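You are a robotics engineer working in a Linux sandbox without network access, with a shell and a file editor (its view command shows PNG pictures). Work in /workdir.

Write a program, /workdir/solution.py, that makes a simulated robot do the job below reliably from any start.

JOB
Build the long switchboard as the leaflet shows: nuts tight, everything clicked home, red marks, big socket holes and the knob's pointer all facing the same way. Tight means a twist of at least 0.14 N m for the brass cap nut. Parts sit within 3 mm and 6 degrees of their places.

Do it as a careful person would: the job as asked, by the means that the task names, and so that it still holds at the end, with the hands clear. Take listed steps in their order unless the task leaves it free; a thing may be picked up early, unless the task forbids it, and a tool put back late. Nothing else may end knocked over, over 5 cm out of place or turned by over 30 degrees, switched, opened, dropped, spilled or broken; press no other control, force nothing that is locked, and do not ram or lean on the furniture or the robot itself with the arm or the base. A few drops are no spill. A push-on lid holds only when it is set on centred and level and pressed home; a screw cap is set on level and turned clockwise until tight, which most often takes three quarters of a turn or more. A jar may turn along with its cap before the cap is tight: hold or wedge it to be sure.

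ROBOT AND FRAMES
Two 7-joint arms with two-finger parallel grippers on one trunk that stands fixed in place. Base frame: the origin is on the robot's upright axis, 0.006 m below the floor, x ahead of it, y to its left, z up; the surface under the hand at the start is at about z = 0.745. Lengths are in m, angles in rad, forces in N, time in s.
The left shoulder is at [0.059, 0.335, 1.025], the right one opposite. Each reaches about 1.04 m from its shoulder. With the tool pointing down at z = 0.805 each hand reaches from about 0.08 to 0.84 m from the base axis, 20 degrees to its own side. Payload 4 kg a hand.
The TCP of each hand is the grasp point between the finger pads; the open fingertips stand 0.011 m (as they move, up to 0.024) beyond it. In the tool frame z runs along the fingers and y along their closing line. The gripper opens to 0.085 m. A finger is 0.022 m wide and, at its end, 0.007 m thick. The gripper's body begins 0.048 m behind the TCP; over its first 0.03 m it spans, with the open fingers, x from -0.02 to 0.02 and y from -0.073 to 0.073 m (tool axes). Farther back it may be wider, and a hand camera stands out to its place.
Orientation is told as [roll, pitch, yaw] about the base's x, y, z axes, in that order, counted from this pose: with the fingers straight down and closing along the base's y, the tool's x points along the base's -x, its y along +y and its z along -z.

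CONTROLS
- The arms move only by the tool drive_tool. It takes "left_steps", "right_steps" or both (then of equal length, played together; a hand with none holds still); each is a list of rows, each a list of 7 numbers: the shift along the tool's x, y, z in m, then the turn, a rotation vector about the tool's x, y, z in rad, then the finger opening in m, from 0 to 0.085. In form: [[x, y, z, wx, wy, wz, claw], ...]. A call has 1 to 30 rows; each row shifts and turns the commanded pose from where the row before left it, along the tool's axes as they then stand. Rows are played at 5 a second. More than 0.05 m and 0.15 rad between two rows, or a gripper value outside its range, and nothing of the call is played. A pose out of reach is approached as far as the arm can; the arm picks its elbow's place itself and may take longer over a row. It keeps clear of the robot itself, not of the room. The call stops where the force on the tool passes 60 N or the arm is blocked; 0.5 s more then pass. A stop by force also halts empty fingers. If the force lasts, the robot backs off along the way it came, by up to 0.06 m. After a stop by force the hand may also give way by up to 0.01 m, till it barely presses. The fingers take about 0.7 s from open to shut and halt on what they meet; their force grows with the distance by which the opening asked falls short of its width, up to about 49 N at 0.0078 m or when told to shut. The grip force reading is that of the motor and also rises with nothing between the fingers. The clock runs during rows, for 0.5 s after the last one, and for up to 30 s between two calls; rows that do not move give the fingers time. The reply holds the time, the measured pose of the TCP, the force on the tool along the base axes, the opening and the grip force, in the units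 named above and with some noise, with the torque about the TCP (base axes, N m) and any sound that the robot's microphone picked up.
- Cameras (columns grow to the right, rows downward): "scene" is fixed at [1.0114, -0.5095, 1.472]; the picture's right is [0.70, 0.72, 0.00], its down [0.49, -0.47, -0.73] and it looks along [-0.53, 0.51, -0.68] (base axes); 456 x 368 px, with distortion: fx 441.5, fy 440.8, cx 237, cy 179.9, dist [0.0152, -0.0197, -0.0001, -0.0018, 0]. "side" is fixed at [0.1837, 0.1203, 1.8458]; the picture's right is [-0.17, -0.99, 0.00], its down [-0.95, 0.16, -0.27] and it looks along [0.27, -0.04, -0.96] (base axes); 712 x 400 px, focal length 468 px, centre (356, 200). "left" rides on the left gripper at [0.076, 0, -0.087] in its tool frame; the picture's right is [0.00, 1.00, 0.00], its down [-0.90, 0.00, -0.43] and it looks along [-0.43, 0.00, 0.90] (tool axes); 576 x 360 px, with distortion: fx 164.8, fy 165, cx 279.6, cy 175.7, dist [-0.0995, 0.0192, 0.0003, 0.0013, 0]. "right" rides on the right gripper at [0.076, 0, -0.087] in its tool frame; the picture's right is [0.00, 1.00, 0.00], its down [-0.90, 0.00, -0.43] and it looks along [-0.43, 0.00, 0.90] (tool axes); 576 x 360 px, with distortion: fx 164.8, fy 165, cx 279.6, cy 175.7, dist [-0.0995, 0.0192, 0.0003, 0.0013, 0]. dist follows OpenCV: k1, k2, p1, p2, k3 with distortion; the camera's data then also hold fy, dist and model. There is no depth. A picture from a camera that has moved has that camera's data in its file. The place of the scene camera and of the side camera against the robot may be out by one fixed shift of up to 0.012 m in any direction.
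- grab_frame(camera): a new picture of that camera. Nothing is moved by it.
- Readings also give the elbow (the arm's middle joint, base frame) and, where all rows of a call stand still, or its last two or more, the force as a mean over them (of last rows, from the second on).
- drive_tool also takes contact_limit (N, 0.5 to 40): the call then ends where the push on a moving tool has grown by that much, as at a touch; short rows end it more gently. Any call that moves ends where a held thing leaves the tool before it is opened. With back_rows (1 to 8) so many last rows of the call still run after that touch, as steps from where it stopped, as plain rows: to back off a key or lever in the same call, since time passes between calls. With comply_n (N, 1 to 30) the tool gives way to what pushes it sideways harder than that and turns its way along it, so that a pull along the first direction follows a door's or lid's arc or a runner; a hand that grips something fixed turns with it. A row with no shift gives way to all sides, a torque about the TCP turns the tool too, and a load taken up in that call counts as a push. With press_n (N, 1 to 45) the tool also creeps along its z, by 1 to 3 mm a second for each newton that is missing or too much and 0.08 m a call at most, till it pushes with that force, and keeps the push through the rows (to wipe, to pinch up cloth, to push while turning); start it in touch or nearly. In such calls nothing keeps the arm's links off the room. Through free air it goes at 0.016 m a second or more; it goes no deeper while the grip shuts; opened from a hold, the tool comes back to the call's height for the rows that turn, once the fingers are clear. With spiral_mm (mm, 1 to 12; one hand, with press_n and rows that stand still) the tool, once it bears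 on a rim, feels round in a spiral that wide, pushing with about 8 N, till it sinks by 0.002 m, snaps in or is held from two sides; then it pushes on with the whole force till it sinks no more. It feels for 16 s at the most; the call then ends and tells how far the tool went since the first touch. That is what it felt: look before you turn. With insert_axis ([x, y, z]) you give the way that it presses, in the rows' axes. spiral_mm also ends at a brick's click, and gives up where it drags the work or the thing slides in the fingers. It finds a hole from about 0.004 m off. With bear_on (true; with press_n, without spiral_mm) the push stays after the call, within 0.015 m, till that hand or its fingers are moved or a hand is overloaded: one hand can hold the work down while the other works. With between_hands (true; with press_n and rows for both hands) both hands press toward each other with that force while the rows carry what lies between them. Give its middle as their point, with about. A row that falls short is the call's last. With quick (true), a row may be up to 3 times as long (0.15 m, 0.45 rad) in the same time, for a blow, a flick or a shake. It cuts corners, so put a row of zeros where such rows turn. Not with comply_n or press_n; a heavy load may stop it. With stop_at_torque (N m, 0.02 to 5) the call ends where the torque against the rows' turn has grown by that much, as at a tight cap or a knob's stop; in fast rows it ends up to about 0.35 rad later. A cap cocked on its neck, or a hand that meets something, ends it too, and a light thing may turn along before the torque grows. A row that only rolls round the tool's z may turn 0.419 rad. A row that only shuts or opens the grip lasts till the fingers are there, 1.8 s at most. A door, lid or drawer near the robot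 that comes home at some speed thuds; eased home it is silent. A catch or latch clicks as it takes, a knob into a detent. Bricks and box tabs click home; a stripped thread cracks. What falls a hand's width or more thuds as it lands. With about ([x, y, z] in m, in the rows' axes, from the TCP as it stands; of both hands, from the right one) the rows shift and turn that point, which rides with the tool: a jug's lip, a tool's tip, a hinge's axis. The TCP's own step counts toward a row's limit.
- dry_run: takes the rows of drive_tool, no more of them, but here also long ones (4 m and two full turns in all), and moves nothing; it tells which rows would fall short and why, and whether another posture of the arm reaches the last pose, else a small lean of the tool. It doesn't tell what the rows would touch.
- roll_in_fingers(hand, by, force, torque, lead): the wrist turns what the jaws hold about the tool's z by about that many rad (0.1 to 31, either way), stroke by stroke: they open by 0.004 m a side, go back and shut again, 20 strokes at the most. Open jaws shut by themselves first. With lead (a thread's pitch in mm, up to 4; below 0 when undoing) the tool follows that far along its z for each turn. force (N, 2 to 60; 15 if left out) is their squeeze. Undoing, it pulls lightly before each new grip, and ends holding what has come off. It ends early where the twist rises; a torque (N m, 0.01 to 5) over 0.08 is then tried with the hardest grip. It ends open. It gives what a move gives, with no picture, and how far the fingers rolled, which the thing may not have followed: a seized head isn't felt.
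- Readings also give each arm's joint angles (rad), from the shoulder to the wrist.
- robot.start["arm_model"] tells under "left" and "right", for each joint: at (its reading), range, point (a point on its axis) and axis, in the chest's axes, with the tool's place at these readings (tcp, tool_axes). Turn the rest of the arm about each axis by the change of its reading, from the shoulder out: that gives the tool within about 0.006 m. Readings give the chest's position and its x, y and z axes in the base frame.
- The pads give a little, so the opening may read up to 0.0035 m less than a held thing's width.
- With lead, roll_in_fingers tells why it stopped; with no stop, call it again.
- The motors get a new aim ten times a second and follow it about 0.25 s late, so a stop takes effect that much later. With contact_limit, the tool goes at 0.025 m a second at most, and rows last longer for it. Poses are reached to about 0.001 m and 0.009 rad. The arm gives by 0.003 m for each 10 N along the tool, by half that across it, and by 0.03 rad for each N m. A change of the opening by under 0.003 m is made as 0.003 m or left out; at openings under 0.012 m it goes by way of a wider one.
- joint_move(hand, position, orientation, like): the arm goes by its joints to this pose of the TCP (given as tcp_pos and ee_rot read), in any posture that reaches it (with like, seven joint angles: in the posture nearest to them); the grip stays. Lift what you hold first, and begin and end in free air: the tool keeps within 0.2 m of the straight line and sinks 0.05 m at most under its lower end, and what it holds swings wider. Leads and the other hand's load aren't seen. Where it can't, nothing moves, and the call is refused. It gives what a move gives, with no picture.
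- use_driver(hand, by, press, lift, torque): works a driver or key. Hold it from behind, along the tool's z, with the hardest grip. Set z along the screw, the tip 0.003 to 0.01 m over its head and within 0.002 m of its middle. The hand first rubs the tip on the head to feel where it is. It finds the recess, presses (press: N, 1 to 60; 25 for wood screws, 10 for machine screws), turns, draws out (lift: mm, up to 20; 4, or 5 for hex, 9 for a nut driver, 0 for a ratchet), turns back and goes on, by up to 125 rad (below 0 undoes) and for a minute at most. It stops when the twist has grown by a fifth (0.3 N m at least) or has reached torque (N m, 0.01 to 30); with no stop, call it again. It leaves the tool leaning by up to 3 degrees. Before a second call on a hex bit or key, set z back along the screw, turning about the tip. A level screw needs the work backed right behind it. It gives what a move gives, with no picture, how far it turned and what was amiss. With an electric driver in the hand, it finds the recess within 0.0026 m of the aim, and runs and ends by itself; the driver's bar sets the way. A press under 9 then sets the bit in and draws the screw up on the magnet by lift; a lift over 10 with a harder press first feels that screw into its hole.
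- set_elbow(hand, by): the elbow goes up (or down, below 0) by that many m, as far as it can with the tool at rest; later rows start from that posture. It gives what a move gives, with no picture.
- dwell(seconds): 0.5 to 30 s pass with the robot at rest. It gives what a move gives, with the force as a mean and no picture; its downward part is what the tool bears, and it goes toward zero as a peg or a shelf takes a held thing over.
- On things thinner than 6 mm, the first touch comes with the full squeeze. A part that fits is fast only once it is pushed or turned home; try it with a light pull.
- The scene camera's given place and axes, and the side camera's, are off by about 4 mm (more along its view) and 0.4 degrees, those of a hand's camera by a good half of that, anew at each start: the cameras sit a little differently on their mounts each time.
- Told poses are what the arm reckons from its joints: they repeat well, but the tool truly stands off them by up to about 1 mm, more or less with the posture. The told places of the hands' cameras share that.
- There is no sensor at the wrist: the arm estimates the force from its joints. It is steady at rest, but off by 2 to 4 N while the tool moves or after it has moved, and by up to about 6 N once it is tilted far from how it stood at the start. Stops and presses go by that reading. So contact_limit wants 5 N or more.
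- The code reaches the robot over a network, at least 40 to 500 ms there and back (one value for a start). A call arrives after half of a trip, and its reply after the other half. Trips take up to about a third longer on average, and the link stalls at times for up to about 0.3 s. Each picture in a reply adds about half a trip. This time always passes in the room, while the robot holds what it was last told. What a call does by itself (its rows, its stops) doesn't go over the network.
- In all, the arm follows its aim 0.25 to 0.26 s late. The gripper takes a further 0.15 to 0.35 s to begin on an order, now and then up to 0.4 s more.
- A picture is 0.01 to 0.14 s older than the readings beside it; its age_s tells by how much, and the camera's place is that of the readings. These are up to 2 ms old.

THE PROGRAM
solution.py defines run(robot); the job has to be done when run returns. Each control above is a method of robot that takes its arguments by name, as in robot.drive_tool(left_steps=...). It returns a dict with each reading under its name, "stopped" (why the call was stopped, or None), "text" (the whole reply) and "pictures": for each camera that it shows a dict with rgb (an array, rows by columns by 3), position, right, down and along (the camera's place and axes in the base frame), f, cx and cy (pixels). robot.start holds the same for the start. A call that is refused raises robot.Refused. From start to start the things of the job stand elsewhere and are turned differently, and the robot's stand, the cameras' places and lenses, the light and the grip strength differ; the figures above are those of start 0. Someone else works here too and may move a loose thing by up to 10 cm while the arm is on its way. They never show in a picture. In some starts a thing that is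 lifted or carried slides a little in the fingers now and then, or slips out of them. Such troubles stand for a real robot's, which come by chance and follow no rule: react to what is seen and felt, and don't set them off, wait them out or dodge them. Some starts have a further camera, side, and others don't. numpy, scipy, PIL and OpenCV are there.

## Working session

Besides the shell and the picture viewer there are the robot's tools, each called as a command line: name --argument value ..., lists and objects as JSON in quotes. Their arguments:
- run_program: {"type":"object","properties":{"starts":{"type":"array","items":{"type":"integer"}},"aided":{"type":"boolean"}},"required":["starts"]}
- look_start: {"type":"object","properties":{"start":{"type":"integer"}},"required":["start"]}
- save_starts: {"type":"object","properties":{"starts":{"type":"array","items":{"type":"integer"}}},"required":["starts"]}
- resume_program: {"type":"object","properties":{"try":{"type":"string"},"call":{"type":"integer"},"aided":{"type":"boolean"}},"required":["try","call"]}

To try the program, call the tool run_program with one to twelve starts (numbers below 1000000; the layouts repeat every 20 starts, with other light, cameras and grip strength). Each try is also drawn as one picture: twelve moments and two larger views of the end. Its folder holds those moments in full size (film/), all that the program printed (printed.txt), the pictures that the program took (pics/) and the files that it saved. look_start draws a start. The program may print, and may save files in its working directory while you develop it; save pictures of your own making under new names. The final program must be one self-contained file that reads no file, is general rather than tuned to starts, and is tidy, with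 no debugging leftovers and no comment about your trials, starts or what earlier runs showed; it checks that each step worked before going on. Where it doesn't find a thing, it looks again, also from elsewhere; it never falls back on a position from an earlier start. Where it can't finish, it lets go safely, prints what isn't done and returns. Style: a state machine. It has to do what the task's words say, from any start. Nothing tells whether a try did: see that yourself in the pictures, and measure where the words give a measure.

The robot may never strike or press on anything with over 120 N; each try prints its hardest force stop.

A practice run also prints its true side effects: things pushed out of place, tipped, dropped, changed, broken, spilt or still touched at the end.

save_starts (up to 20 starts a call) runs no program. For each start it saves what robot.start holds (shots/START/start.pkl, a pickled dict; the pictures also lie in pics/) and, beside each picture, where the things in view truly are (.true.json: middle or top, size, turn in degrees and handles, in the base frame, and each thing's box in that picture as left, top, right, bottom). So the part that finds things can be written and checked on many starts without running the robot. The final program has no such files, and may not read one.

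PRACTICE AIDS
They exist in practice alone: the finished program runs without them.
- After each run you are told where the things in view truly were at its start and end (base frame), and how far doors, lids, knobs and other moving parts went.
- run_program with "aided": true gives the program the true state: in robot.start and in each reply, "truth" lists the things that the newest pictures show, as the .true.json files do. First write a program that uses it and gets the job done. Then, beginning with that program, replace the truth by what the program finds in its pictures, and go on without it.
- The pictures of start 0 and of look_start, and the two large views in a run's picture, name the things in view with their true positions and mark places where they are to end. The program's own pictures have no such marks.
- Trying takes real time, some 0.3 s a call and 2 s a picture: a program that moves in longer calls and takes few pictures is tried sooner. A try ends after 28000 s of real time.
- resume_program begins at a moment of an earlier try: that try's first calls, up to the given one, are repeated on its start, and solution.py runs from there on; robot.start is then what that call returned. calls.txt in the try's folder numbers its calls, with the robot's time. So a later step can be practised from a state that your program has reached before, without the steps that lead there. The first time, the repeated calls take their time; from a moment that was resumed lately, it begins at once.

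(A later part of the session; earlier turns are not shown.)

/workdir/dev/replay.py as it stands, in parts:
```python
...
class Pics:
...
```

run_program --starts '[250,251,252,253,254,255,256,257,258,259]'

```text
start 250: the program ran to its end; ended at 2043 s after 1055 calls; force stops 0; side effects: none; picture: runs/050_start250/film.png
truly, at the start (base frame, m): long cover plate middle [0.609, 0.005, 0.761], turned -84.0 degrees; brass cap nut middle [0.614, -0.32, 0.753], turned -50.0 degrees; brass cap nut middle [0.543, -0.364, 0.741], turned -165.0 degrees; clip-in socket middle [0.739, -0.21, 0.758], turned -84.0 degrees; clip-in socket middle [0.841, -0.346, 0.745], turned 35.0 degrees; clip-in switch middle [0.772, 0.363, 0.754], turned 95.0 degrees; clip-in switch middle [0.683, 0.364, 0.759], turned 99.0 degrees; clip-in switch middle [0.775, 0.225, 0.746], turned -158.0 degrees; clip-in switch middle [0.692, 0.271, 0.759], turned -105.0 degrees; clip-in switch middle [0.581, 0.327, 0.759], turned -41.0 degrees; fuse holder middle [0.671, 0.472, 0.745], turned -11.0 degrees; pilot lamp module middle [0.754, 0.445, 0.746], turned 76.0 degrees; fan speed module middle [0.753, -0.36, 0.764], turned -84.0 degrees; fuse carrier middle [0.515, -0.009, 0.741], turned 158.0 degrees; fan speed knob middle [0.653, -0.399, 0.754], turned 71.0 degrees; switchboard kit board middle [0.657, 0.009, 0.749], turned -84.0 degrees
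truly, at the end (base frame, m): long cover plate middle [0.718, 0.015, 0.792], turned -85.0 degrees; brass cap nut middle [0.733, -0.145, 0.8], turned -114.0 degrees; brass cap nut middle [0.702, 0.174, 0.8], turned -113.0 degrees; clip-in socket middle [0.723, -0.04, 0.788], turned -84.0 degrees; clip-in socket middle [0.715, 0.048, 0.788], turned -85.0 degrees; clip-in switch middle [0.726, -0.074, 0.789], turned -85.0 degrees; clip-in switch middle [0.709, 0.103, 0.789], turned -84.0 degrees; clip-in switch middle [0.72, -0.007, 0.789], turned -85.0 degrees; clip-in switch middle [0.718, 0.015, 0.789], turned -84.0 degrees; clip-in switch middle [0.711, 0.081, 0.789], turned -85.0 degrees; fuse holder middle [0.705, 0.147, 0.788], turned -85.0 degrees; pilot lamp module middle [0.707, 0.125, 0.789], turned -84.0 degrees; fan speed module middle [0.729, -0.107, 0.794], turned -85.0 degrees; fuse carrier middle [0.705, 0.147, 0.798], turned -85.0 degrees; fan speed knob middle [0.729, -0.107, 0.807], turned -83.0 degrees; yellow link plug middle [0.673, 0.569, 0.739], turned 137.0 degrees
socket at -34 mm, PICK: the fingers closed to 0 mm instead of 30 mm
The switchboard is built.

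start 251: the program ran to its end; ended at 3637 s after 1866 calls; force stops 0; side effects: none; picture: runs/050_start251/film.png
truly, at the start (base frame, m): long cover plate middle [0.579, 0.08, 0.767], turned -86.0 degrees; brass cap nut middle [0.764, -0.179, 0.759], turned 160.0 degrees; brass cap nut middle [0.657, -0.217, 0.759], turned -179.0 degrees; clip-in socket middle [0.701, -0.139, 0.765], turned -86.0 degrees; clip-in socket middle [0.545, -0.305, 0.763], turned 29.0 degrees; clip-in switch middle [0.662, 0.466, 0.766], turned -86.0 degrees; clip-in switch middle [0.669, 0.313, 0.766], turned -25.0 degrees; clip-in switch middle [0.666, 0.392, 0.766], turned 98.0 degrees; clip-in switch middle [0.751, 0.451, 0.75], turned 30.0 degrees; clip-in switch middle [0.496, 0.228, 0.764], turned 24.0 degrees; fuse holder middle [0.46, 0.433, 0.751], turned 53.0 degrees; pilot lamp module middle [0.538, 0.526, 0.753], turned 2.0 degrees; fan speed module middle [0.626, -0.301, 0.769], turned 39.0 degrees; fuse carrier middle [0.513, -0.049, 0.759], turned 134.0 degrees; fan speed knob middle [0.615, -0.186, 0.76], turned -175.0 degrees; switchboard kit board middle [0.627, 0.083, 0.755], turned -86.0 degrees
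truly, at the end (base frame, m): long cover plate middle [0.613, 0.083, 0.806], turned 63.0 degrees; brass cap nut middle [0.541, -0.058, 0.821], turned 165.0 degrees; brass cap nut middle [0.687, 0.226, 0.808], turned 142.0 degrees; clip-in socket middle [0.639, 0.132, 0.8], turned 63.0 degrees; clip-in socket middle [0.598, 0.053, 0.804], turned 63.0 degrees; clip-in switch middle [0.583, 0.024, 0.807], turned 63.0 degrees; clip-in switch middle [0.668, 0.344, 0.761], turned 4.0 degrees; clip-in switch middle [0.613, 0.083, 0.804], turned 63.0 degrees; clip-in switch middle [0.751, 0.451, 0.75], turned 30.0 degrees; clip-in switch middle [0.573, 0.004, 0.808], turned 63.0 degrees; fuse holder middle [0.46, 0.433, 0.751], turned 53.0 degrees; pilot lamp module middle [0.538, 0.526, 0.753], turned 2.0 degrees; fan speed module middle [0.628, -0.3, 0.769], turned 39.0 degrees; fuse carrier middle [0.493, -0.043, 0.748], turned 73.0 degrees; fan speed knob middle [0.615, -0.186, 0.76], turned -175.0 degrees; yellow link plug middle [0.721, 0.658, 0.746], turned 127.0 degrees
+0 mm, ALIGN: the plate is not in sight
switch at +0 mm, ALIGN: the plate is not in sight
switch at +0 mm, ALIGN: the plate is not in sight
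switch at +0 mm, ALIGN: the plate is not in sight
switch at +0 mm, PICK: the fingers met something on their way in
switch at +0 mm, PICK: the fingers met something on their way in
switch at +0 mm, PICK: the fingers met something on their way in
switch at +22 mm, PICK: the fingers met something on their way in
switch at +22 mm, PICK: the fingers met something on their way in
switch at +22 mm, PICK: the fingers met something on their way in
switch at +22 mm, PICK: the fingers met something on their way in
switch at +22 mm, PICK: the fingers met something on their way in
switch at +22 mm, PICK: the fingers met something on their way in
switch at +22 mm, PICK: the fingers met something on their way in
switch at +22 mm, ALIGN: it slipped out of the fingers
switch at +90 mm, CHOOSE: there is no way to take it
switch at +90 mm, CHOOSE: there is no way to take it
switch at +90 mm, CHOOSE: there is no way to take it
switch at +90 mm, CHOOSE: there is no way to take it
switch at +90 mm, CHOOSE: there is no way to take it
switch at +90 mm, CHOOSE: there is no way to take it
switch at +90 mm, CHOOSE: there is no way to take it
switch at +90 mm, CHOOSE: there is no way to take it
holder at -135 mm, INSERT: a pose was out of reach
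holder at -135 mm, PICK: the fingers closed to 0 mm instead of 31 mm
holder at -135 mm, PICK: the fingers closed to 0 mm instead of 31 mm
holder at -135 mm, PICK: the fingers closed to 0 mm instead of 31 mm
holder at -135 mm, PICK: the fingers closed to 0 mm instead of 31 mm
holder at -135 mm, PICK: the fingers closed to 0 mm instead of 31 mm
holder at -135 mm, PICK: the fingers met something on their way in
lamp at -112 mm, PICK: the fingers met something on their way in
lamp at -112 mm, PICK: the fingers met something on their way in
lamp at -112 mm, PICK: the fingers closed to 0 mm instead of 21 mm
lamp at -112 mm, PICK: the fingers met something on their way in
lamp at -112 mm, PICK: the fingers met something on their way in
lamp at -112 mm, PICK: the fingers closed to 0 mm instead of 21 mm
lamp at -112 mm, PICK: the fingers met something on their way in
fan at +124 mm, INSERT: it did not enter its seat
fan at +124 mm, INSERT: it did not enter its seat
Not done: switch at +0 mm, switch at +22 mm, switch at +90 mm, holder at -135 mm, lamp at -112 mm, fan at +124 mm, knob at +124 mm, carrier at -135 mm.

start 252: the program ran to its end; ended at 1653 s after 875 calls; force stops 0; side effects: none; picture: runs/050_start252/film.png
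truly, at the start (base frame, m): long cover plate middle [0.448, 0.068, 0.775], turned -91.0 degrees; brass cap nut middle [0.345, -0.298, 0.757], turned -81.0 degrees; brass cap nut middle [0.344, -0.175, 0.755], turned -70.0 degrees; clip-in socket middle [0.55, -0.159, 0.772], turned -91.0 degrees; clip-in socket middle [0.393, -0.235, 0.77], turned -95.0 degrees; clip-in switch middle [0.57, 0.439, 0.772], turned 12.0 degrees; clip-in switch middle [0.646, 0.426, 0.76], turned -74.0 degrees; clip-in switch middle [0.561, 0.338, 0.774], turned -91.0 degrees; clip-in switch middle [0.65, 0.345, 0.76], turned -21.0 degrees; clip-in switch middle [0.351, 0.305, 0.758], turned 66.0 degrees; fuse holder middle [0.557, 0.515, 0.759], turned 80.0 degrees; pilot lamp module middle [0.422, 0.383, 0.772], turned -10.0 degrees; fan speed module middle [0.63, -0.29, 0.77], turned 1.0 degrees; fuse carrier middle [0.543, -0.375, 0.755], turned -40.0 degrees; fan speed knob middle [0.437, -0.312, 0.768], turned 152.0 degrees; long varnished back box middle [0.555, 0.066, 0.789], turned -91.0 degrees
truly, at the end (base frame, m): long cover plate middle [0.556, 0.065, 0.806], turned -92.0 degrees; brass cap nut middle [0.56, 0.224, 0.814], turned 109.0 degrees; brass cap nut middle [0.551, -0.093, 0.814], turned 134.0 degrees; clip-in socket middle [0.555, 0.011, 0.802], turned -92.0 degrees; clip-in socket middle [0.557, 0.098, 0.802], turned -92.0 degrees; clip-in switch middle [0.555, 0.043, 0.803], turned -92.0 degrees; clip-in switch middle [0.558, 0.153, 0.803], turned -92.0 degrees; clip-in switch middle [0.556, 0.065, 0.803], turned -92.0 degrees; clip-in switch middle [0.558, 0.131, 0.803], turned -91.0 degrees; clip-in switch middle [0.554, -0.022, 0.803], turned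 -92.0 degrees; fuse holder middle [0.56, 0.197, 0.802], turned -91.0 degrees; pilot lamp module middle [0.559, 0.175, 0.803], turned -91.0 degrees; fan speed module middle [0.553, -0.055, 0.808], turned -92.0 degrees; fuse carrier middle [0.56, 0.197, 0.812], turned 89.0 degrees; fan speed knob middle [0.553, -0.055, 0.82], turned -91.0 degrees; yellow link plug middle [0.554, -0.467, 0.754], turned 67.0 degrees
The switchboard is built.

start 253: the program ran to its end; ended at 1507 s after 775 calls; force stops 0; side effects: none; picture: runs/050_start253/film.png
truly, at the start (base frame, m): long cover plate middle [0.468, -0.116, 0.775], turned -97.0 degrees; brass cap nut middle [0.624, -0.455, 0.757], turned 12.0 degrees; brass cap nut middle [0.48, -0.394, 0.767], turned 67.0 degrees; clip-in socket middle [0.547, -0.349, 0.772], turned -97.0 degrees; clip-in socket middle [0.328, -0.478, 0.759], turned 77.0 degrees; clip-in switch middle [0.716, 0.224, 0.76], turned -93.0 degrees; clip-in switch middle [0.611, 0.19, 0.774], turned 83.0 degrees; clip-in switch middle [0.605, 0.138, 0.774], turned -97.0 degrees; clip-in switch middle [0.677, 0.06, 0.76], turned 12.0 degrees; clip-in switch middle [0.56, 0.313, 0.76], turned -82.0 degrees; fuse holder middle [0.459, 0.334, 0.759], turned -61.0 degrees; pilot lamp module middle [0.397, 0.128, 0.758], turned 17.0 degrees; fan speed module middle [0.621, -0.397, 0.765], turned -98.0 degrees; fuse carrier middle [0.351, -0.204, 0.756], turned -28.0 degrees; fan speed knob middle [0.434, -0.486, 0.768], turned 111.0 degrees; long varnished back box middle [0.573, -0.129, 0.789], turned -97.0 degrees
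truly, at the end (base frame, m): long cover plate middle [0.574, -0.128, 0.805], turned -97.0 degrees; brass cap nut middle [0.593, 0.027, 0.813], turned 131.0 degrees; brass cap nut middle [0.556, -0.284, 0.813], turned -22.0 degrees; clip-in socket middle [0.568, -0.182, 0.801], turned -97.0 degrees; clip-in socket middle [0.578, -0.096, 0.801], turned -97.0 degrees; clip-in switch middle [0.582, -0.063, 0.803], turned -97.0 degrees; clip-in switch middle [0.564, -0.214, 0.803], turned -97.0 degrees; clip-in switch middle [0.574, -0.128, 0.803], turned -97.0 degrees; clip-in switch middle [0.572, -0.15, 0.803], turned -97.0 degrees; clip-in switch middle [0.584, -0.042, 0.803], turned -97.0 degrees; fuse holder middle [0.59, 0.001, 0.801], turned -97.0 degrees; pilot lamp module middle [0.587, -0.02, 0.803], turned 83.0 degrees; fan speed module middle [0.56, -0.247, 0.808], turned -97.0 degrees; fuse carrier middle [0.59, 0.001, 0.811], turned -97.0 degrees; fan speed knob middle [0.56, -0.247, 0.82], turned -96.0 degrees; yellow link plug middle [0.481, -0.658, 0.754], turned 34.0 degrees
The switchboard is built.

start 254: the program ran to its end; ended at 1623 s after 911 calls; force stops 0; side effects: none; picture: runs/050_start254/film.png
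truly, at the start (base frame, m): long cover plate middle [0.357, 0.071, 0.763], turned -86.0 degrees; brass cap nut middle [0.291, -0.229, 0.744], turned -134.0 degrees; brass cap nut middle [0.428, -0.288, 0.755], turned -109.0 degrees; clip-in socket middle [0.478, -0.144, 0.76], turned -86.0 degrees; clip-in socket middle [0.34, -0.338, 0.758], turned 161.0 degrees; clip-in switch middle [0.555, 0.37, 0.748], turned 2.0 degrees; clip-in switch middle [0.471, 0.454, 0.76], turned 7.0 degrees; clip-in switch middle [0.527, 0.478, 0.748], turned 125.0 degrees; clip-in switch middle [0.533, 0.165, 0.748], turned 167.0 degrees; clip-in switch middle [0.23, 0.283, 0.746], turned -166.0 degrees; fuse holder middle [0.292, 0.505, 0.747], turned -142.0 degrees; pilot lamp module middle [0.392, 0.543, 0.748], turned -10.0 degrees; fan speed module middle [0.548, -0.342, 0.757], turned 10.0 degrees; fuse carrier middle [0.28, -0.119, 0.749], turned -120.0 degrees; fan speed knob middle [0.481, -0.231, 0.756], turned -131.0 degrees; long varnished back box middle [0.463, 0.078, 0.777], turned -86.0 degrees
truly, at the end (base frame, m): long cover plate middle [0.465, 0.078, 0.793], turned -86.0 degrees; brass cap nut middle [0.453, 0.236, 0.801], turned 150.0 degrees; brass cap nut middle [0.474, -0.078, 0.801], turned -136.0 degrees; clip-in socket middle [0.468, 0.024, 0.79], turned -86.0 degrees; clip-in socket middle [0.463, 0.111, 0.79], turned -86.0 degrees; clip-in switch middle [0.471, -0.009, 0.791], turned -86.0 degrees; clip-in switch middle [0.46, 0.143, 0.791], turned -86.0 degrees; clip-in switch middle [0.459, 0.165, 0.791], turned -86.0 degrees; clip-in switch middle [0.465, 0.078, 0.791], turned -86.0 degrees; clip-in switch middle [0.466, 0.056, 0.791],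 turned -86.0 degrees; fuse holder middle [0.456, 0.209, 0.79], turned -86.0 degrees; pilot lamp module middle [0.457, 0.187, 0.791], turned -86.0 degrees; fan speed module middle [0.473, -0.041, 0.796], turned -86.0 degrees; fuse carrier middle [0.456, 0.209, 0.8], turned -86.0 degrees; fan speed knob middle [0.473, -0.041, 0.808], turned -87.0 degrees; yellow link plug middle [0.457, 0.619, 0.742], turned 97.0 degrees
The switchboard is built.

start 255: the program ran to its end; ended at 1635 s after 911 calls; force stops 0; side effects: none; picture: runs/050_start255/film.png
truly, at the start (base frame, m): long cover plate middle [0.483, -0.044, 0.763], turned -93.0 degrees; brass cap nut middle [0.364, -0.347, 0.743], turned 1.0 degrees; brass cap nut middle [0.577, -0.353, 0.755], turned -73.0 degrees; clip-in socket middle [0.584, -0.283, 0.76], turned -93.0 degrees; clip-in socket middle [0.374, -0.409, 0.752], turned 90.0 degrees; clip-in switch middle [0.707, 0.279, 0.745], turned -20.0 degrees; clip-in switch middle [0.61, 0.289, 0.762], turned 87.0 degrees; clip-in switch middle [0.683, 0.208, 0.748], turned 175.0 degrees; clip-in switch middle [0.608, 0.229, 0.762], turned 66.0 degrees; clip-in switch middle [0.503, 0.24, 0.762], turned 149.0 degrees; fuse holder middle [0.437, 0.32, 0.758], turned -125.0 degrees; pilot lamp module middle [0.435, 0.236, 0.76], turned 23.0 degrees; fan speed module middle [0.641, -0.448, 0.765], turned 9.0 degrees; fuse carrier middle [0.554, -0.497, 0.743], turned 54.0 degrees; fan speed knob middle [0.663, -0.351, 0.744], turned 95.0 degrees; long varnished back box middle [0.595, -0.049, 0.778], turned -93.0 degrees
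truly, at the end (base frame, m): long cover plate middle [0.596, -0.049, 0.795], turned -93.0 degrees; brass cap nut middle [0.603, 0.115, 0.804], turned 18.0 degrees; brass cap nut middle [0.588, -0.215, 0.804], turned 97.0 degrees; clip-in socket middle [0.598, -0.015, 0.791], turned -93.0 degrees; clip-in socket middle [0.593, -0.107, 0.791], turned -93.0 degrees; clip-in switch middle [0.592, -0.141, 0.793], turned -93.0 degrees; clip-in switch middle [0.6, 0.042, 0.793], turned -92.0 degrees; clip-in switch middle [0.599, 0.019, 0.793], turned -93.0 degrees; clip-in switch middle [0.596, -0.049, 0.793], turned -93.0 degrees; clip-in switch middle [0.595, -0.072, 0.793], turned -93.0 degrees; fuse holder middle [0.603, 0.088, 0.791], turned 87.0 degrees; pilot lamp module middle [0.601, 0.065, 0.793], turned -93.0 degrees; fan speed module middle [0.59, -0.175, 0.798], turned -93.0 degrees; fuse carrier middle [0.603, 0.088, 0.802], turned 87.0 degrees; fan speed knob middle [0.59, -0.175, 0.811], turned -92.0 degrees; yellow link plug middle [0.589, -0.578, 0.741], turned 103.0 degrees
The switchboard is built.

start 256: the program ran to its end; ended at 1328 s after 710 calls; force stops 0; side effects: none; picture: runs/050_start256/film.png
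truly, at the start (base frame, m): long cover plate middle [0.394, -0.015, 0.772], turned -92.0 degrees; brass cap nut middle [0.317, -0.402, 0.764], turned 45.0 degrees; brass cap nut middle [0.454, -0.433, 0.753], turned 174.0 degrees; clip-in socket middle [0.492, -0.238, 0.769], turned -92.0 degrees; clip-in socket middle [0.42, -0.362, 0.768], turned -154.0 degrees; clip-in switch middle [0.599, 0.317, 0.758], turned -178.0 degrees; clip-in switch middle [0.509, 0.3, 0.771], turned 88.0 degrees; clip-in switch middle [0.507, 0.249, 0.771], turned -92.0 degrees; clip-in switch middle [0.548, 0.214, 0.77], turned -88.0 degrees; clip-in switch middle [0.37, 0.222, 0.77], turned -31.0 degrees; fuse holder middle [0.39, 0.447, 0.756], turned -36.0 degrees; pilot lamp module middle [0.465, 0.452, 0.758], turned -82.0 degrees; fan speed module middle [0.583, -0.281, 0.762], turned -66.0 degrees; fuse carrier middle [0.33, -0.225, 0.764], turned 115.0 degrees; fan speed knob middle [0.546, -0.405, 0.765], turned 33.0 degrees; long varnished back box middle [0.499, -0.018, 0.786], turned -92.0 degrees
truly, at the end (base frame, m): long cover plate middle [0.499, -0.018, 0.802], turned -92.0 degrees; brass cap nut middle [0.503, 0.137, 0.81], turned -84.0 degrees; brass cap nut middle [0.494, -0.174, 0.81], turned 98.0 degrees; clip-in socket middle [0.497, -0.072, 0.799], turned -92.0 degrees; clip-in socket middle [0.5, 0.014, 0.799], turned -92.0 degrees; clip-in switch middle [0.502, 0.068, 0.8], turned -92.0 degrees; clip-in switch middle [0.499, -0.018, 0.8], turned -92.0 degrees; clip-in switch middle [0.501, 0.046, 0.8], turned -92.0 degrees; clip-in switch middle [0.498, -0.04, 0.8], turned -92.0 degrees; clip-in switch middle [0.496, -0.104, 0.8], turned -92.0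 degrees; fuse holder middle [0.503, 0.111, 0.799], turned -91.0 degrees; pilot lamp module middle [0.502, 0.089, 0.8], turned 88.0 degrees; fan speed module middle [0.495, -0.137, 0.805], turned -92.0 degrees; fuse carrier middle [0.503, 0.111, 0.808], turned -91.0 degrees; fan speed knob middle [0.495, -0.137, 0.817], turned -92.0 degrees; yellow link plug middle [0.506, 0.529, 0.751], turned 135.0 degrees
The switchboard is built.

start 257: the program ran to its end; ended at 1527 s after 805 calls; force stops 0; side effects: none; picture: runs/050_start257/film.png
truly, at the start (base frame, m): long cover plate middle [0.468, -0.098, 0.77], turned -94.0 degrees; brass cap nut middle [0.473, -0.519, 0.75], turned 110.0 degrees; brass cap nut middle [0.394, -0.409, 0.762], turned 53.0 degrees; clip-in socket middle [0.559, -0.328, 0.767], turned -94.0 degrees; clip-in socket middle [0.446, -0.335, 0.765], turned -29.0 degrees; clip-in switch middle [0.59, 0.131, 0.768], turned 52.0 degrees; clip-in switch middle [0.679, 0.261, 0.755], turned 120.0 degrees; clip-in switch middle [0.673, 0.186, 0.755], turned 41.0 degrees; clip-in switch middle [0.652, -0.102, 0.755], turned -149.0 degrees; clip-in switch middle [0.485, 0.328, 0.755], turned 81.0 degrees; fuse holder middle [0.405, 0.34, 0.753], turned -161.0 degrees; pilot lamp module middle [0.599, 0.333, 0.755], turned -63.0 degrees; fan speed module middle [0.55, -0.475, 0.773], turned -94.0 degrees; fuse carrier middle [0.586, -0.542, 0.75], turned 58.0 degrees; fan speed knob middle [0.655, -0.35, 0.751], turned -83.0 degrees; switchboard kit board middle [0.515, -0.101, 0.758], turned -94.0 degrees
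truly, at the end (base frame, m): long cover plate middle [0.575, -0.103, 0.8], turned -94.0 degrees; brass cap nut middle [0.586, 0.053, 0.808], turned 28.0 degrees; brass cap nut middle [0.564, -0.261, 0.808], turned -162.0 degrees; clip-in socket middle [0.577, -0.071, 0.797], turned -94.0 degrees; clip-in socket middle [0.571, -0.158, 0.797], turned -94.0 degrees; clip-in switch middle [0.569, -0.19, 0.798], turned -94.0 degrees; clip-in switch middle [0.575, -0.103, 0.798], turned -94.0 degrees; clip-in switch middle [0.579, -0.038, 0.798], turned -94.0 degrees; clip-in switch middle [0.573, -0.125, 0.798], turned -94.0 degrees; clip-in switch middle [0.58, -0.016, 0.798], turned -94.0 degrees; fuse holder middle [0.583, 0.028, 0.797], turned -94.0 degrees; pilot lamp module middle [0.582, 0.006, 0.798], turned -94.0 degrees; fan speed module middle [0.567, -0.223, 0.803], turned -94.0 degrees; fuse carrier middle [0.583, 0.028, 0.807], turned 86.0 degrees; fan speed knob middle [0.567, -0.223, 0.815], turned -94.0 degrees; yellow link plug middle [0.559, -0.594, 0.749], turned 36.0 degrees
The switchboard is built.

start 258: the program ran to its end; ended at 1600 s after 894 calls; force stops 0; side effects: none; picture: runs/050_start258/film.png
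truly, at the start (base frame, m): long cover plate middle [0.371, -0.024, 0.766], turned -89.0 degrees; brass cap nut middle [0.55, -0.272, 0.747], turned -4.0 degrees; brass cap nut middle [0.533, -0.32, 0.758], turned -77.0 degrees; clip-in socket middle [0.478, -0.242, 0.763], turned -89.0 degrees; clip-in socket middle [0.406, -0.419, 0.761], turned -35.0 degrees; clip-in switch middle [0.472, 0.346, 0.764], turned -89.0 degrees; clip-in switch middle [0.569, 0.329, 0.751], turned 73.0 degrees; clip-in switch middle [0.534, 0.256, 0.763], turned 85.0 degrees; clip-in switch middle [0.473, 0.192, 0.764], turned -89.0 degrees; clip-in switch middle [0.327, 0.28, 0.763], turned 86.0 degrees; fuse holder middle [0.464, 0.447, 0.75], turned 180.0 degrees; pilot lamp module middle [0.407, 0.431, 0.751], turned -148.0 degrees; fan speed module middle [0.574, -0.432, 0.756], turned -176.0 degrees; fuse carrier middle [0.304, -0.081, 0.758], turned -177.0 degrees; fan speed knob middle [0.52, -0.359, 0.759], turned 22.0 degrees; switchboard leaflet middle [0.71, -0.098, 0.874], turned -101.0 degrees
truly, at the end (base frame, m): long cover plate middle [0.477, -0.023, 0.796], turned -90.0 degrees; brass cap nut middle [0.475, 0.132, 0.804], turned 78.0 degrees; brass cap nut middle [0.477, -0.178, 0.804], turned -136.0 degrees; clip-in socket middle [0.477, -0.077, 0.792], turned -90.0 degrees; clip-in socket middle [0.476, 0.009, 0.792], turned -90.0 degrees; clip-in switch middle [0.476, 0.042, 0.793], turned -89.0 degrees; clip-in switch middle [0.476, 0.063, 0.793], turned -90.0 degrees; clip-in switch middle [0.477, -0.044, 0.793], turned -90.0 degrees; clip-in switch middle [0.477, -0.023, 0.793], turned -90.0 degrees; clip-in switch middle [0.477, -0.109, 0.793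], turned -90.0 degrees; fuse holder middle [0.476, 0.106, 0.792], turned 90.0 degrees; pilot lamp module middle [0.476, 0.085, 0.793], turned 91.0 degrees; fan speed module middle [0.477, -0.141, 0.798], turned -89.0 degrees; fuse carrier middle [0.476, 0.106, 0.802], turned 90.0 degrees; fan speed knob middle [0.477, -0.141, 0.81], turned -89.0 degrees; yellow link plug middle [0.512, 0.519, 0.745], turned 91.0 degrees
plate at +0 mm, ALIGN: it slipped out of the fingers
carrier at -135 mm, PICK: the fingers closed to 0 mm instead of 30 mm
The switchboard is built.

start 259: the program ran to its end; ended at 1736 s after 940 calls; force stops 0; side effects: none; picture: runs/050_start259/film.png
truly, at the start (base frame, m): long cover plate middle [0.481, -0.033, 0.769], turned -86.0 degrees; brass cap nut middle [0.406, -0.29, 0.749], turned 14.0 degrees; brass cap nut middle [0.493, -0.408, 0.761], turned 98.0 degrees; clip-in socket middle [0.607, -0.253, 0.766], turned -86.0 degrees; clip-in socket middle [0.612, -0.328, 0.766], turned 94.0 degrees; clip-in switch middle [0.563, 0.278, 0.763], turned -174.0 degrees; clip-in switch middle [0.663, 0.311, 0.754], turned 36.0 degrees; clip-in switch middle [0.661, 0.177, 0.751], turned 4.0 degrees; clip-in switch middle [0.573, 0.199, 0.768], turned -86.0 degrees; clip-in switch middle [0.639, 0.438, 0.754], turned -121.0 degrees; fuse holder middle [0.374, 0.172, 0.759], turned 74.0 degrees; pilot lamp module middle [0.472, 0.423, 0.752], turned 94.0 degrees; fan speed module middle [0.695, -0.283, 0.765], turned -134.0 degrees; fuse carrier middle [0.416, -0.086, 0.761], turned -75.0 degrees; fan speed knob middle [0.495, -0.321, 0.762], turned -12.0 degrees; long varnished back box middle [0.59, -0.025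, 0.783], turned -86.0 degrees
truly, at the end (base frame, m): long cover plate middle [0.59, -0.025, 0.8], turned -86.0 degrees; brass cap nut middle [0.603, -0.186, 0.809], turned 26.0 degrees; brass cap nut middle [0.578, 0.136, 0.809], turned 156.0 degrees; clip-in socket middle [0.587, 0.009, 0.797], turned -86.0 degrees; clip-in socket middle [0.594, -0.081, 0.797], turned -85.0 degrees; clip-in switch middle [0.592, -0.047, 0.798], turned -85.0 degrees; clip-in switch middle [0.583, 0.064, 0.798], turned -85.0 degrees; clip-in switch middle [0.59, -0.025, 0.798], turned -86.0 degrees; clip-in switch middle [0.585, 0.042, 0.798], turned -86.0 degrees; clip-in switch middle [0.597, -0.114, 0.798], turned -85.0 degrees; fuse holder middle [0.58, 0.109, 0.797], turned 94.0 degrees; pilot lamp module middle [0.581, 0.087, 0.798], turned -85.0 degrees; fan speed module middle [0.6, -0.148, 0.803], turned -86.0 degrees; fuse carrier middle [0.58, 0.109, 0.807], turned -86.0 degrees; fan speed knob middle [0.6, -0.148, 0.816], turned -86.0 degrees; yellow link plug middle [0.543, 0.506, 0.747], turned 119.0 degrees
The switchboard is built.
```

```bash
cd /workdir; head -20 runs/050_start251/printed.txt; cd dev; python - <<'EOF'
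from replay import *
W=Pics('050_start251'); print(' '.join('%d:%d%s'%(k,n,h[0]) for k,(n,h) in enumerate(zip(W.N,W.H)) if 250<n<900))
EOF
```

```text
switch at +0 mm, INSERT: it slipped out of the fingers
switch at +0 mm, ALIGN: the plate is not in sight
switch at +0 mm, ALIGN: the plate is not in sight
switch at +0 mm, ALIGN: the plate is not in sight
switch at +0 mm, ALIGN: the plate is not in sight
switch at +0 mm, PICK: the fingers met something on their way in
switch at +0 mm, PICK: the fingers met something on their way in
switch at +0 mm, PICK: the fingers met something on their way in
switch at +22 mm, PICK: the fingers met something on their way in
switch at +22 mm, PICK: the fingers met something on their way in
switch at +22 mm, PICK: the fingers met something on their way in
switch at +22 mm, PICK: the fingers met something on their way in
switch at +22 mm, PICK: the fingers met something on their way in
switch at +22 mm, PICK: the fingers met something on their way in
switch at +22 mm, PICK: the fingers met something on their way in
switch at +22 mm, ALIGN: it slipped out of the fingers
switch at +90 mm, CHOOSE: there is no way to take it
switch at +90 mm, CHOOSE: there is no way to take it
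switch at +90 mm, CHOOSE: there is no way to take it
switch at +90 mm, CHOOSE: there is no way to take it
48:293r 49:297r 50:301r 51:322l 52:327l 53:330l 54:342l 55:361r 56:365r 57:368r 58:380r 59:402l 60:405l 61:408l 62:420l 63:438l 64:443l 65:446l 66:458l 67:478l 68:481l 69:484l 70:497l 71:510l 72:512l 73:517l 74:520l 75:523l 76:535l 77:539l 78:541l 79:543l 80:545l 81:547l 82:549l 83:551l 84:553l 85:562l 86:564l 87:568l 88:571l 89:574l 90:587l 91:590l 92:592l 93:594l 94:596l 95:598l 96:600l 97:602l 98:604l 99:614l 100:616l 101:621l 102:625l 103:629l 104:642l 105:645l 106:647l 107:649l 108:651l 109:653l 110:655l 111:657l 112:659l 113:670l 114:672l 115:677l 116:681l 117:684l 118:697l 119:700l 120:702l 121:704l 122:706l 123:708l 124:710l 125:712l 126:714l 127:724l 128:726l 129:730l 130:734l 131:737l 132:747l 133:749l 134:753l 135:756l 136:759l 137:770l 138:772l 139:776l 140:780l 141:783l 142:802l 143:807l 144:810l 145:821l 146:823l 147:827l 148:831l 149:834l 150:848l 151:850l 152:854l 153:858l 154:861l 155:877r 156:879r 157:881r 158:883r 159:885r 160:887r 161:889r 162:891r 163:897r
```

View /workdir/runs/050_start251/film.png

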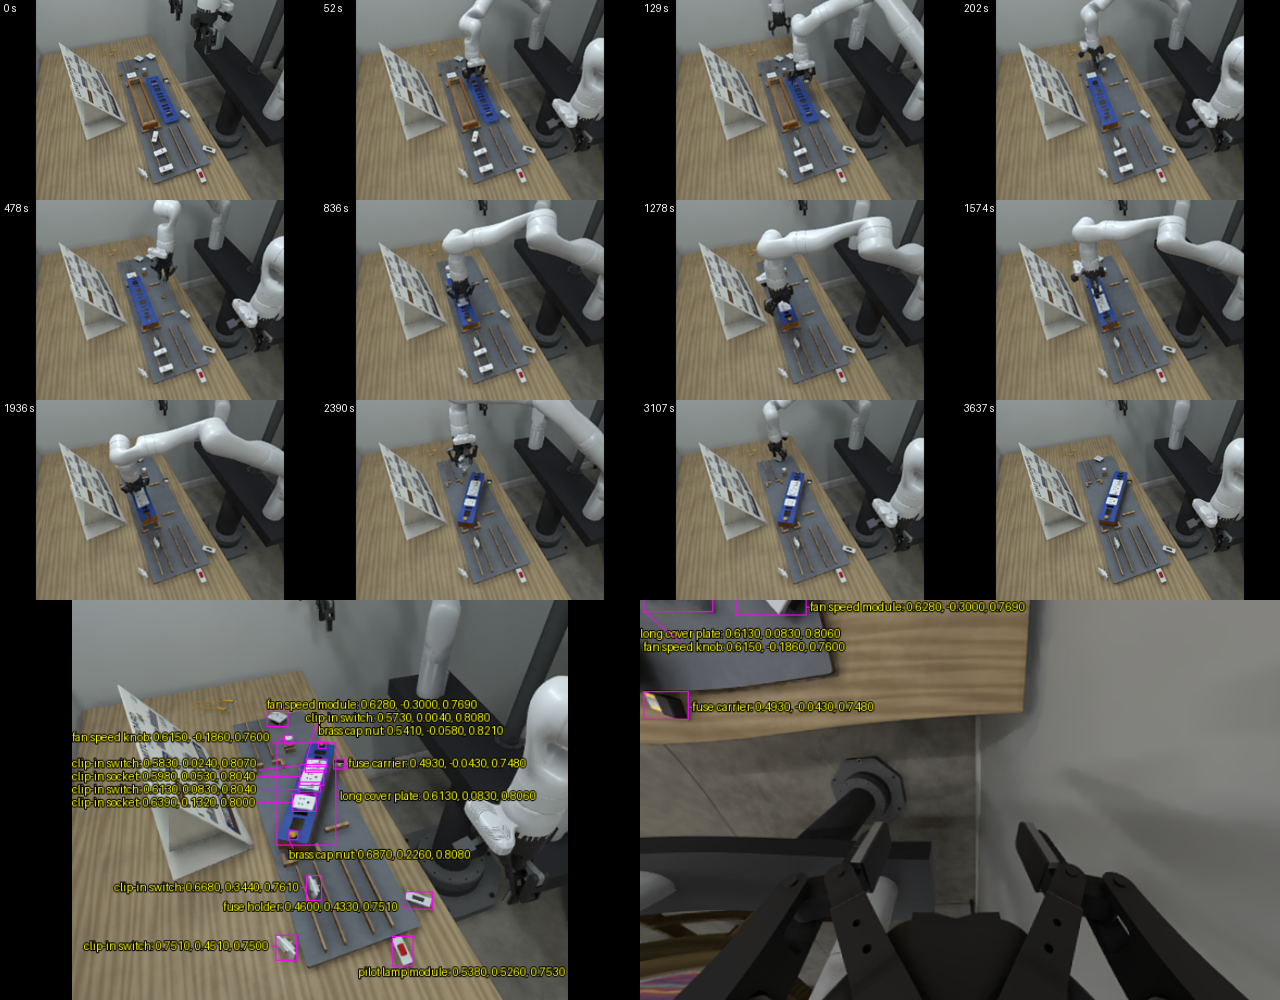

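```bash
cd /workdir && ls && wc -l src/*.py && ls -d runs/050* 2>/dev/null; ls -d */050* 2>/dev/null | head -20
```

```text
dev
pics
runs
shots
solution.py
src
start0
    93 src/00_head.py
    61 src/05_hand_shape.py
   112 src/10_camera.py
   114 src/15_edges.py
   298 src/20_arms.py
   104 src/30_board.py
   184 src/35_shapes.py
   174 src/40_bench.py
   232 src/45_recognise.py
   147 src/50_stock.py
   245 src/55_grasps.py
   191 src/60_skills.py
   475 src/70_builder.py
  2430 total
runs/050_start250
runs/050_start251
runs/050_start252
runs/050_start253
runs/050_start254
runs/050_start255
runs/050_start256
runs/050_start257
runs/050_start258
runs/050_start259
runs/050_start250
runs/050_start251
runs/050_start252
runs/050_start253
runs/050_start254
runs/050_start255
runs/050_start256
runs/050_start257
runs/050_start258
runs/050_start259
```

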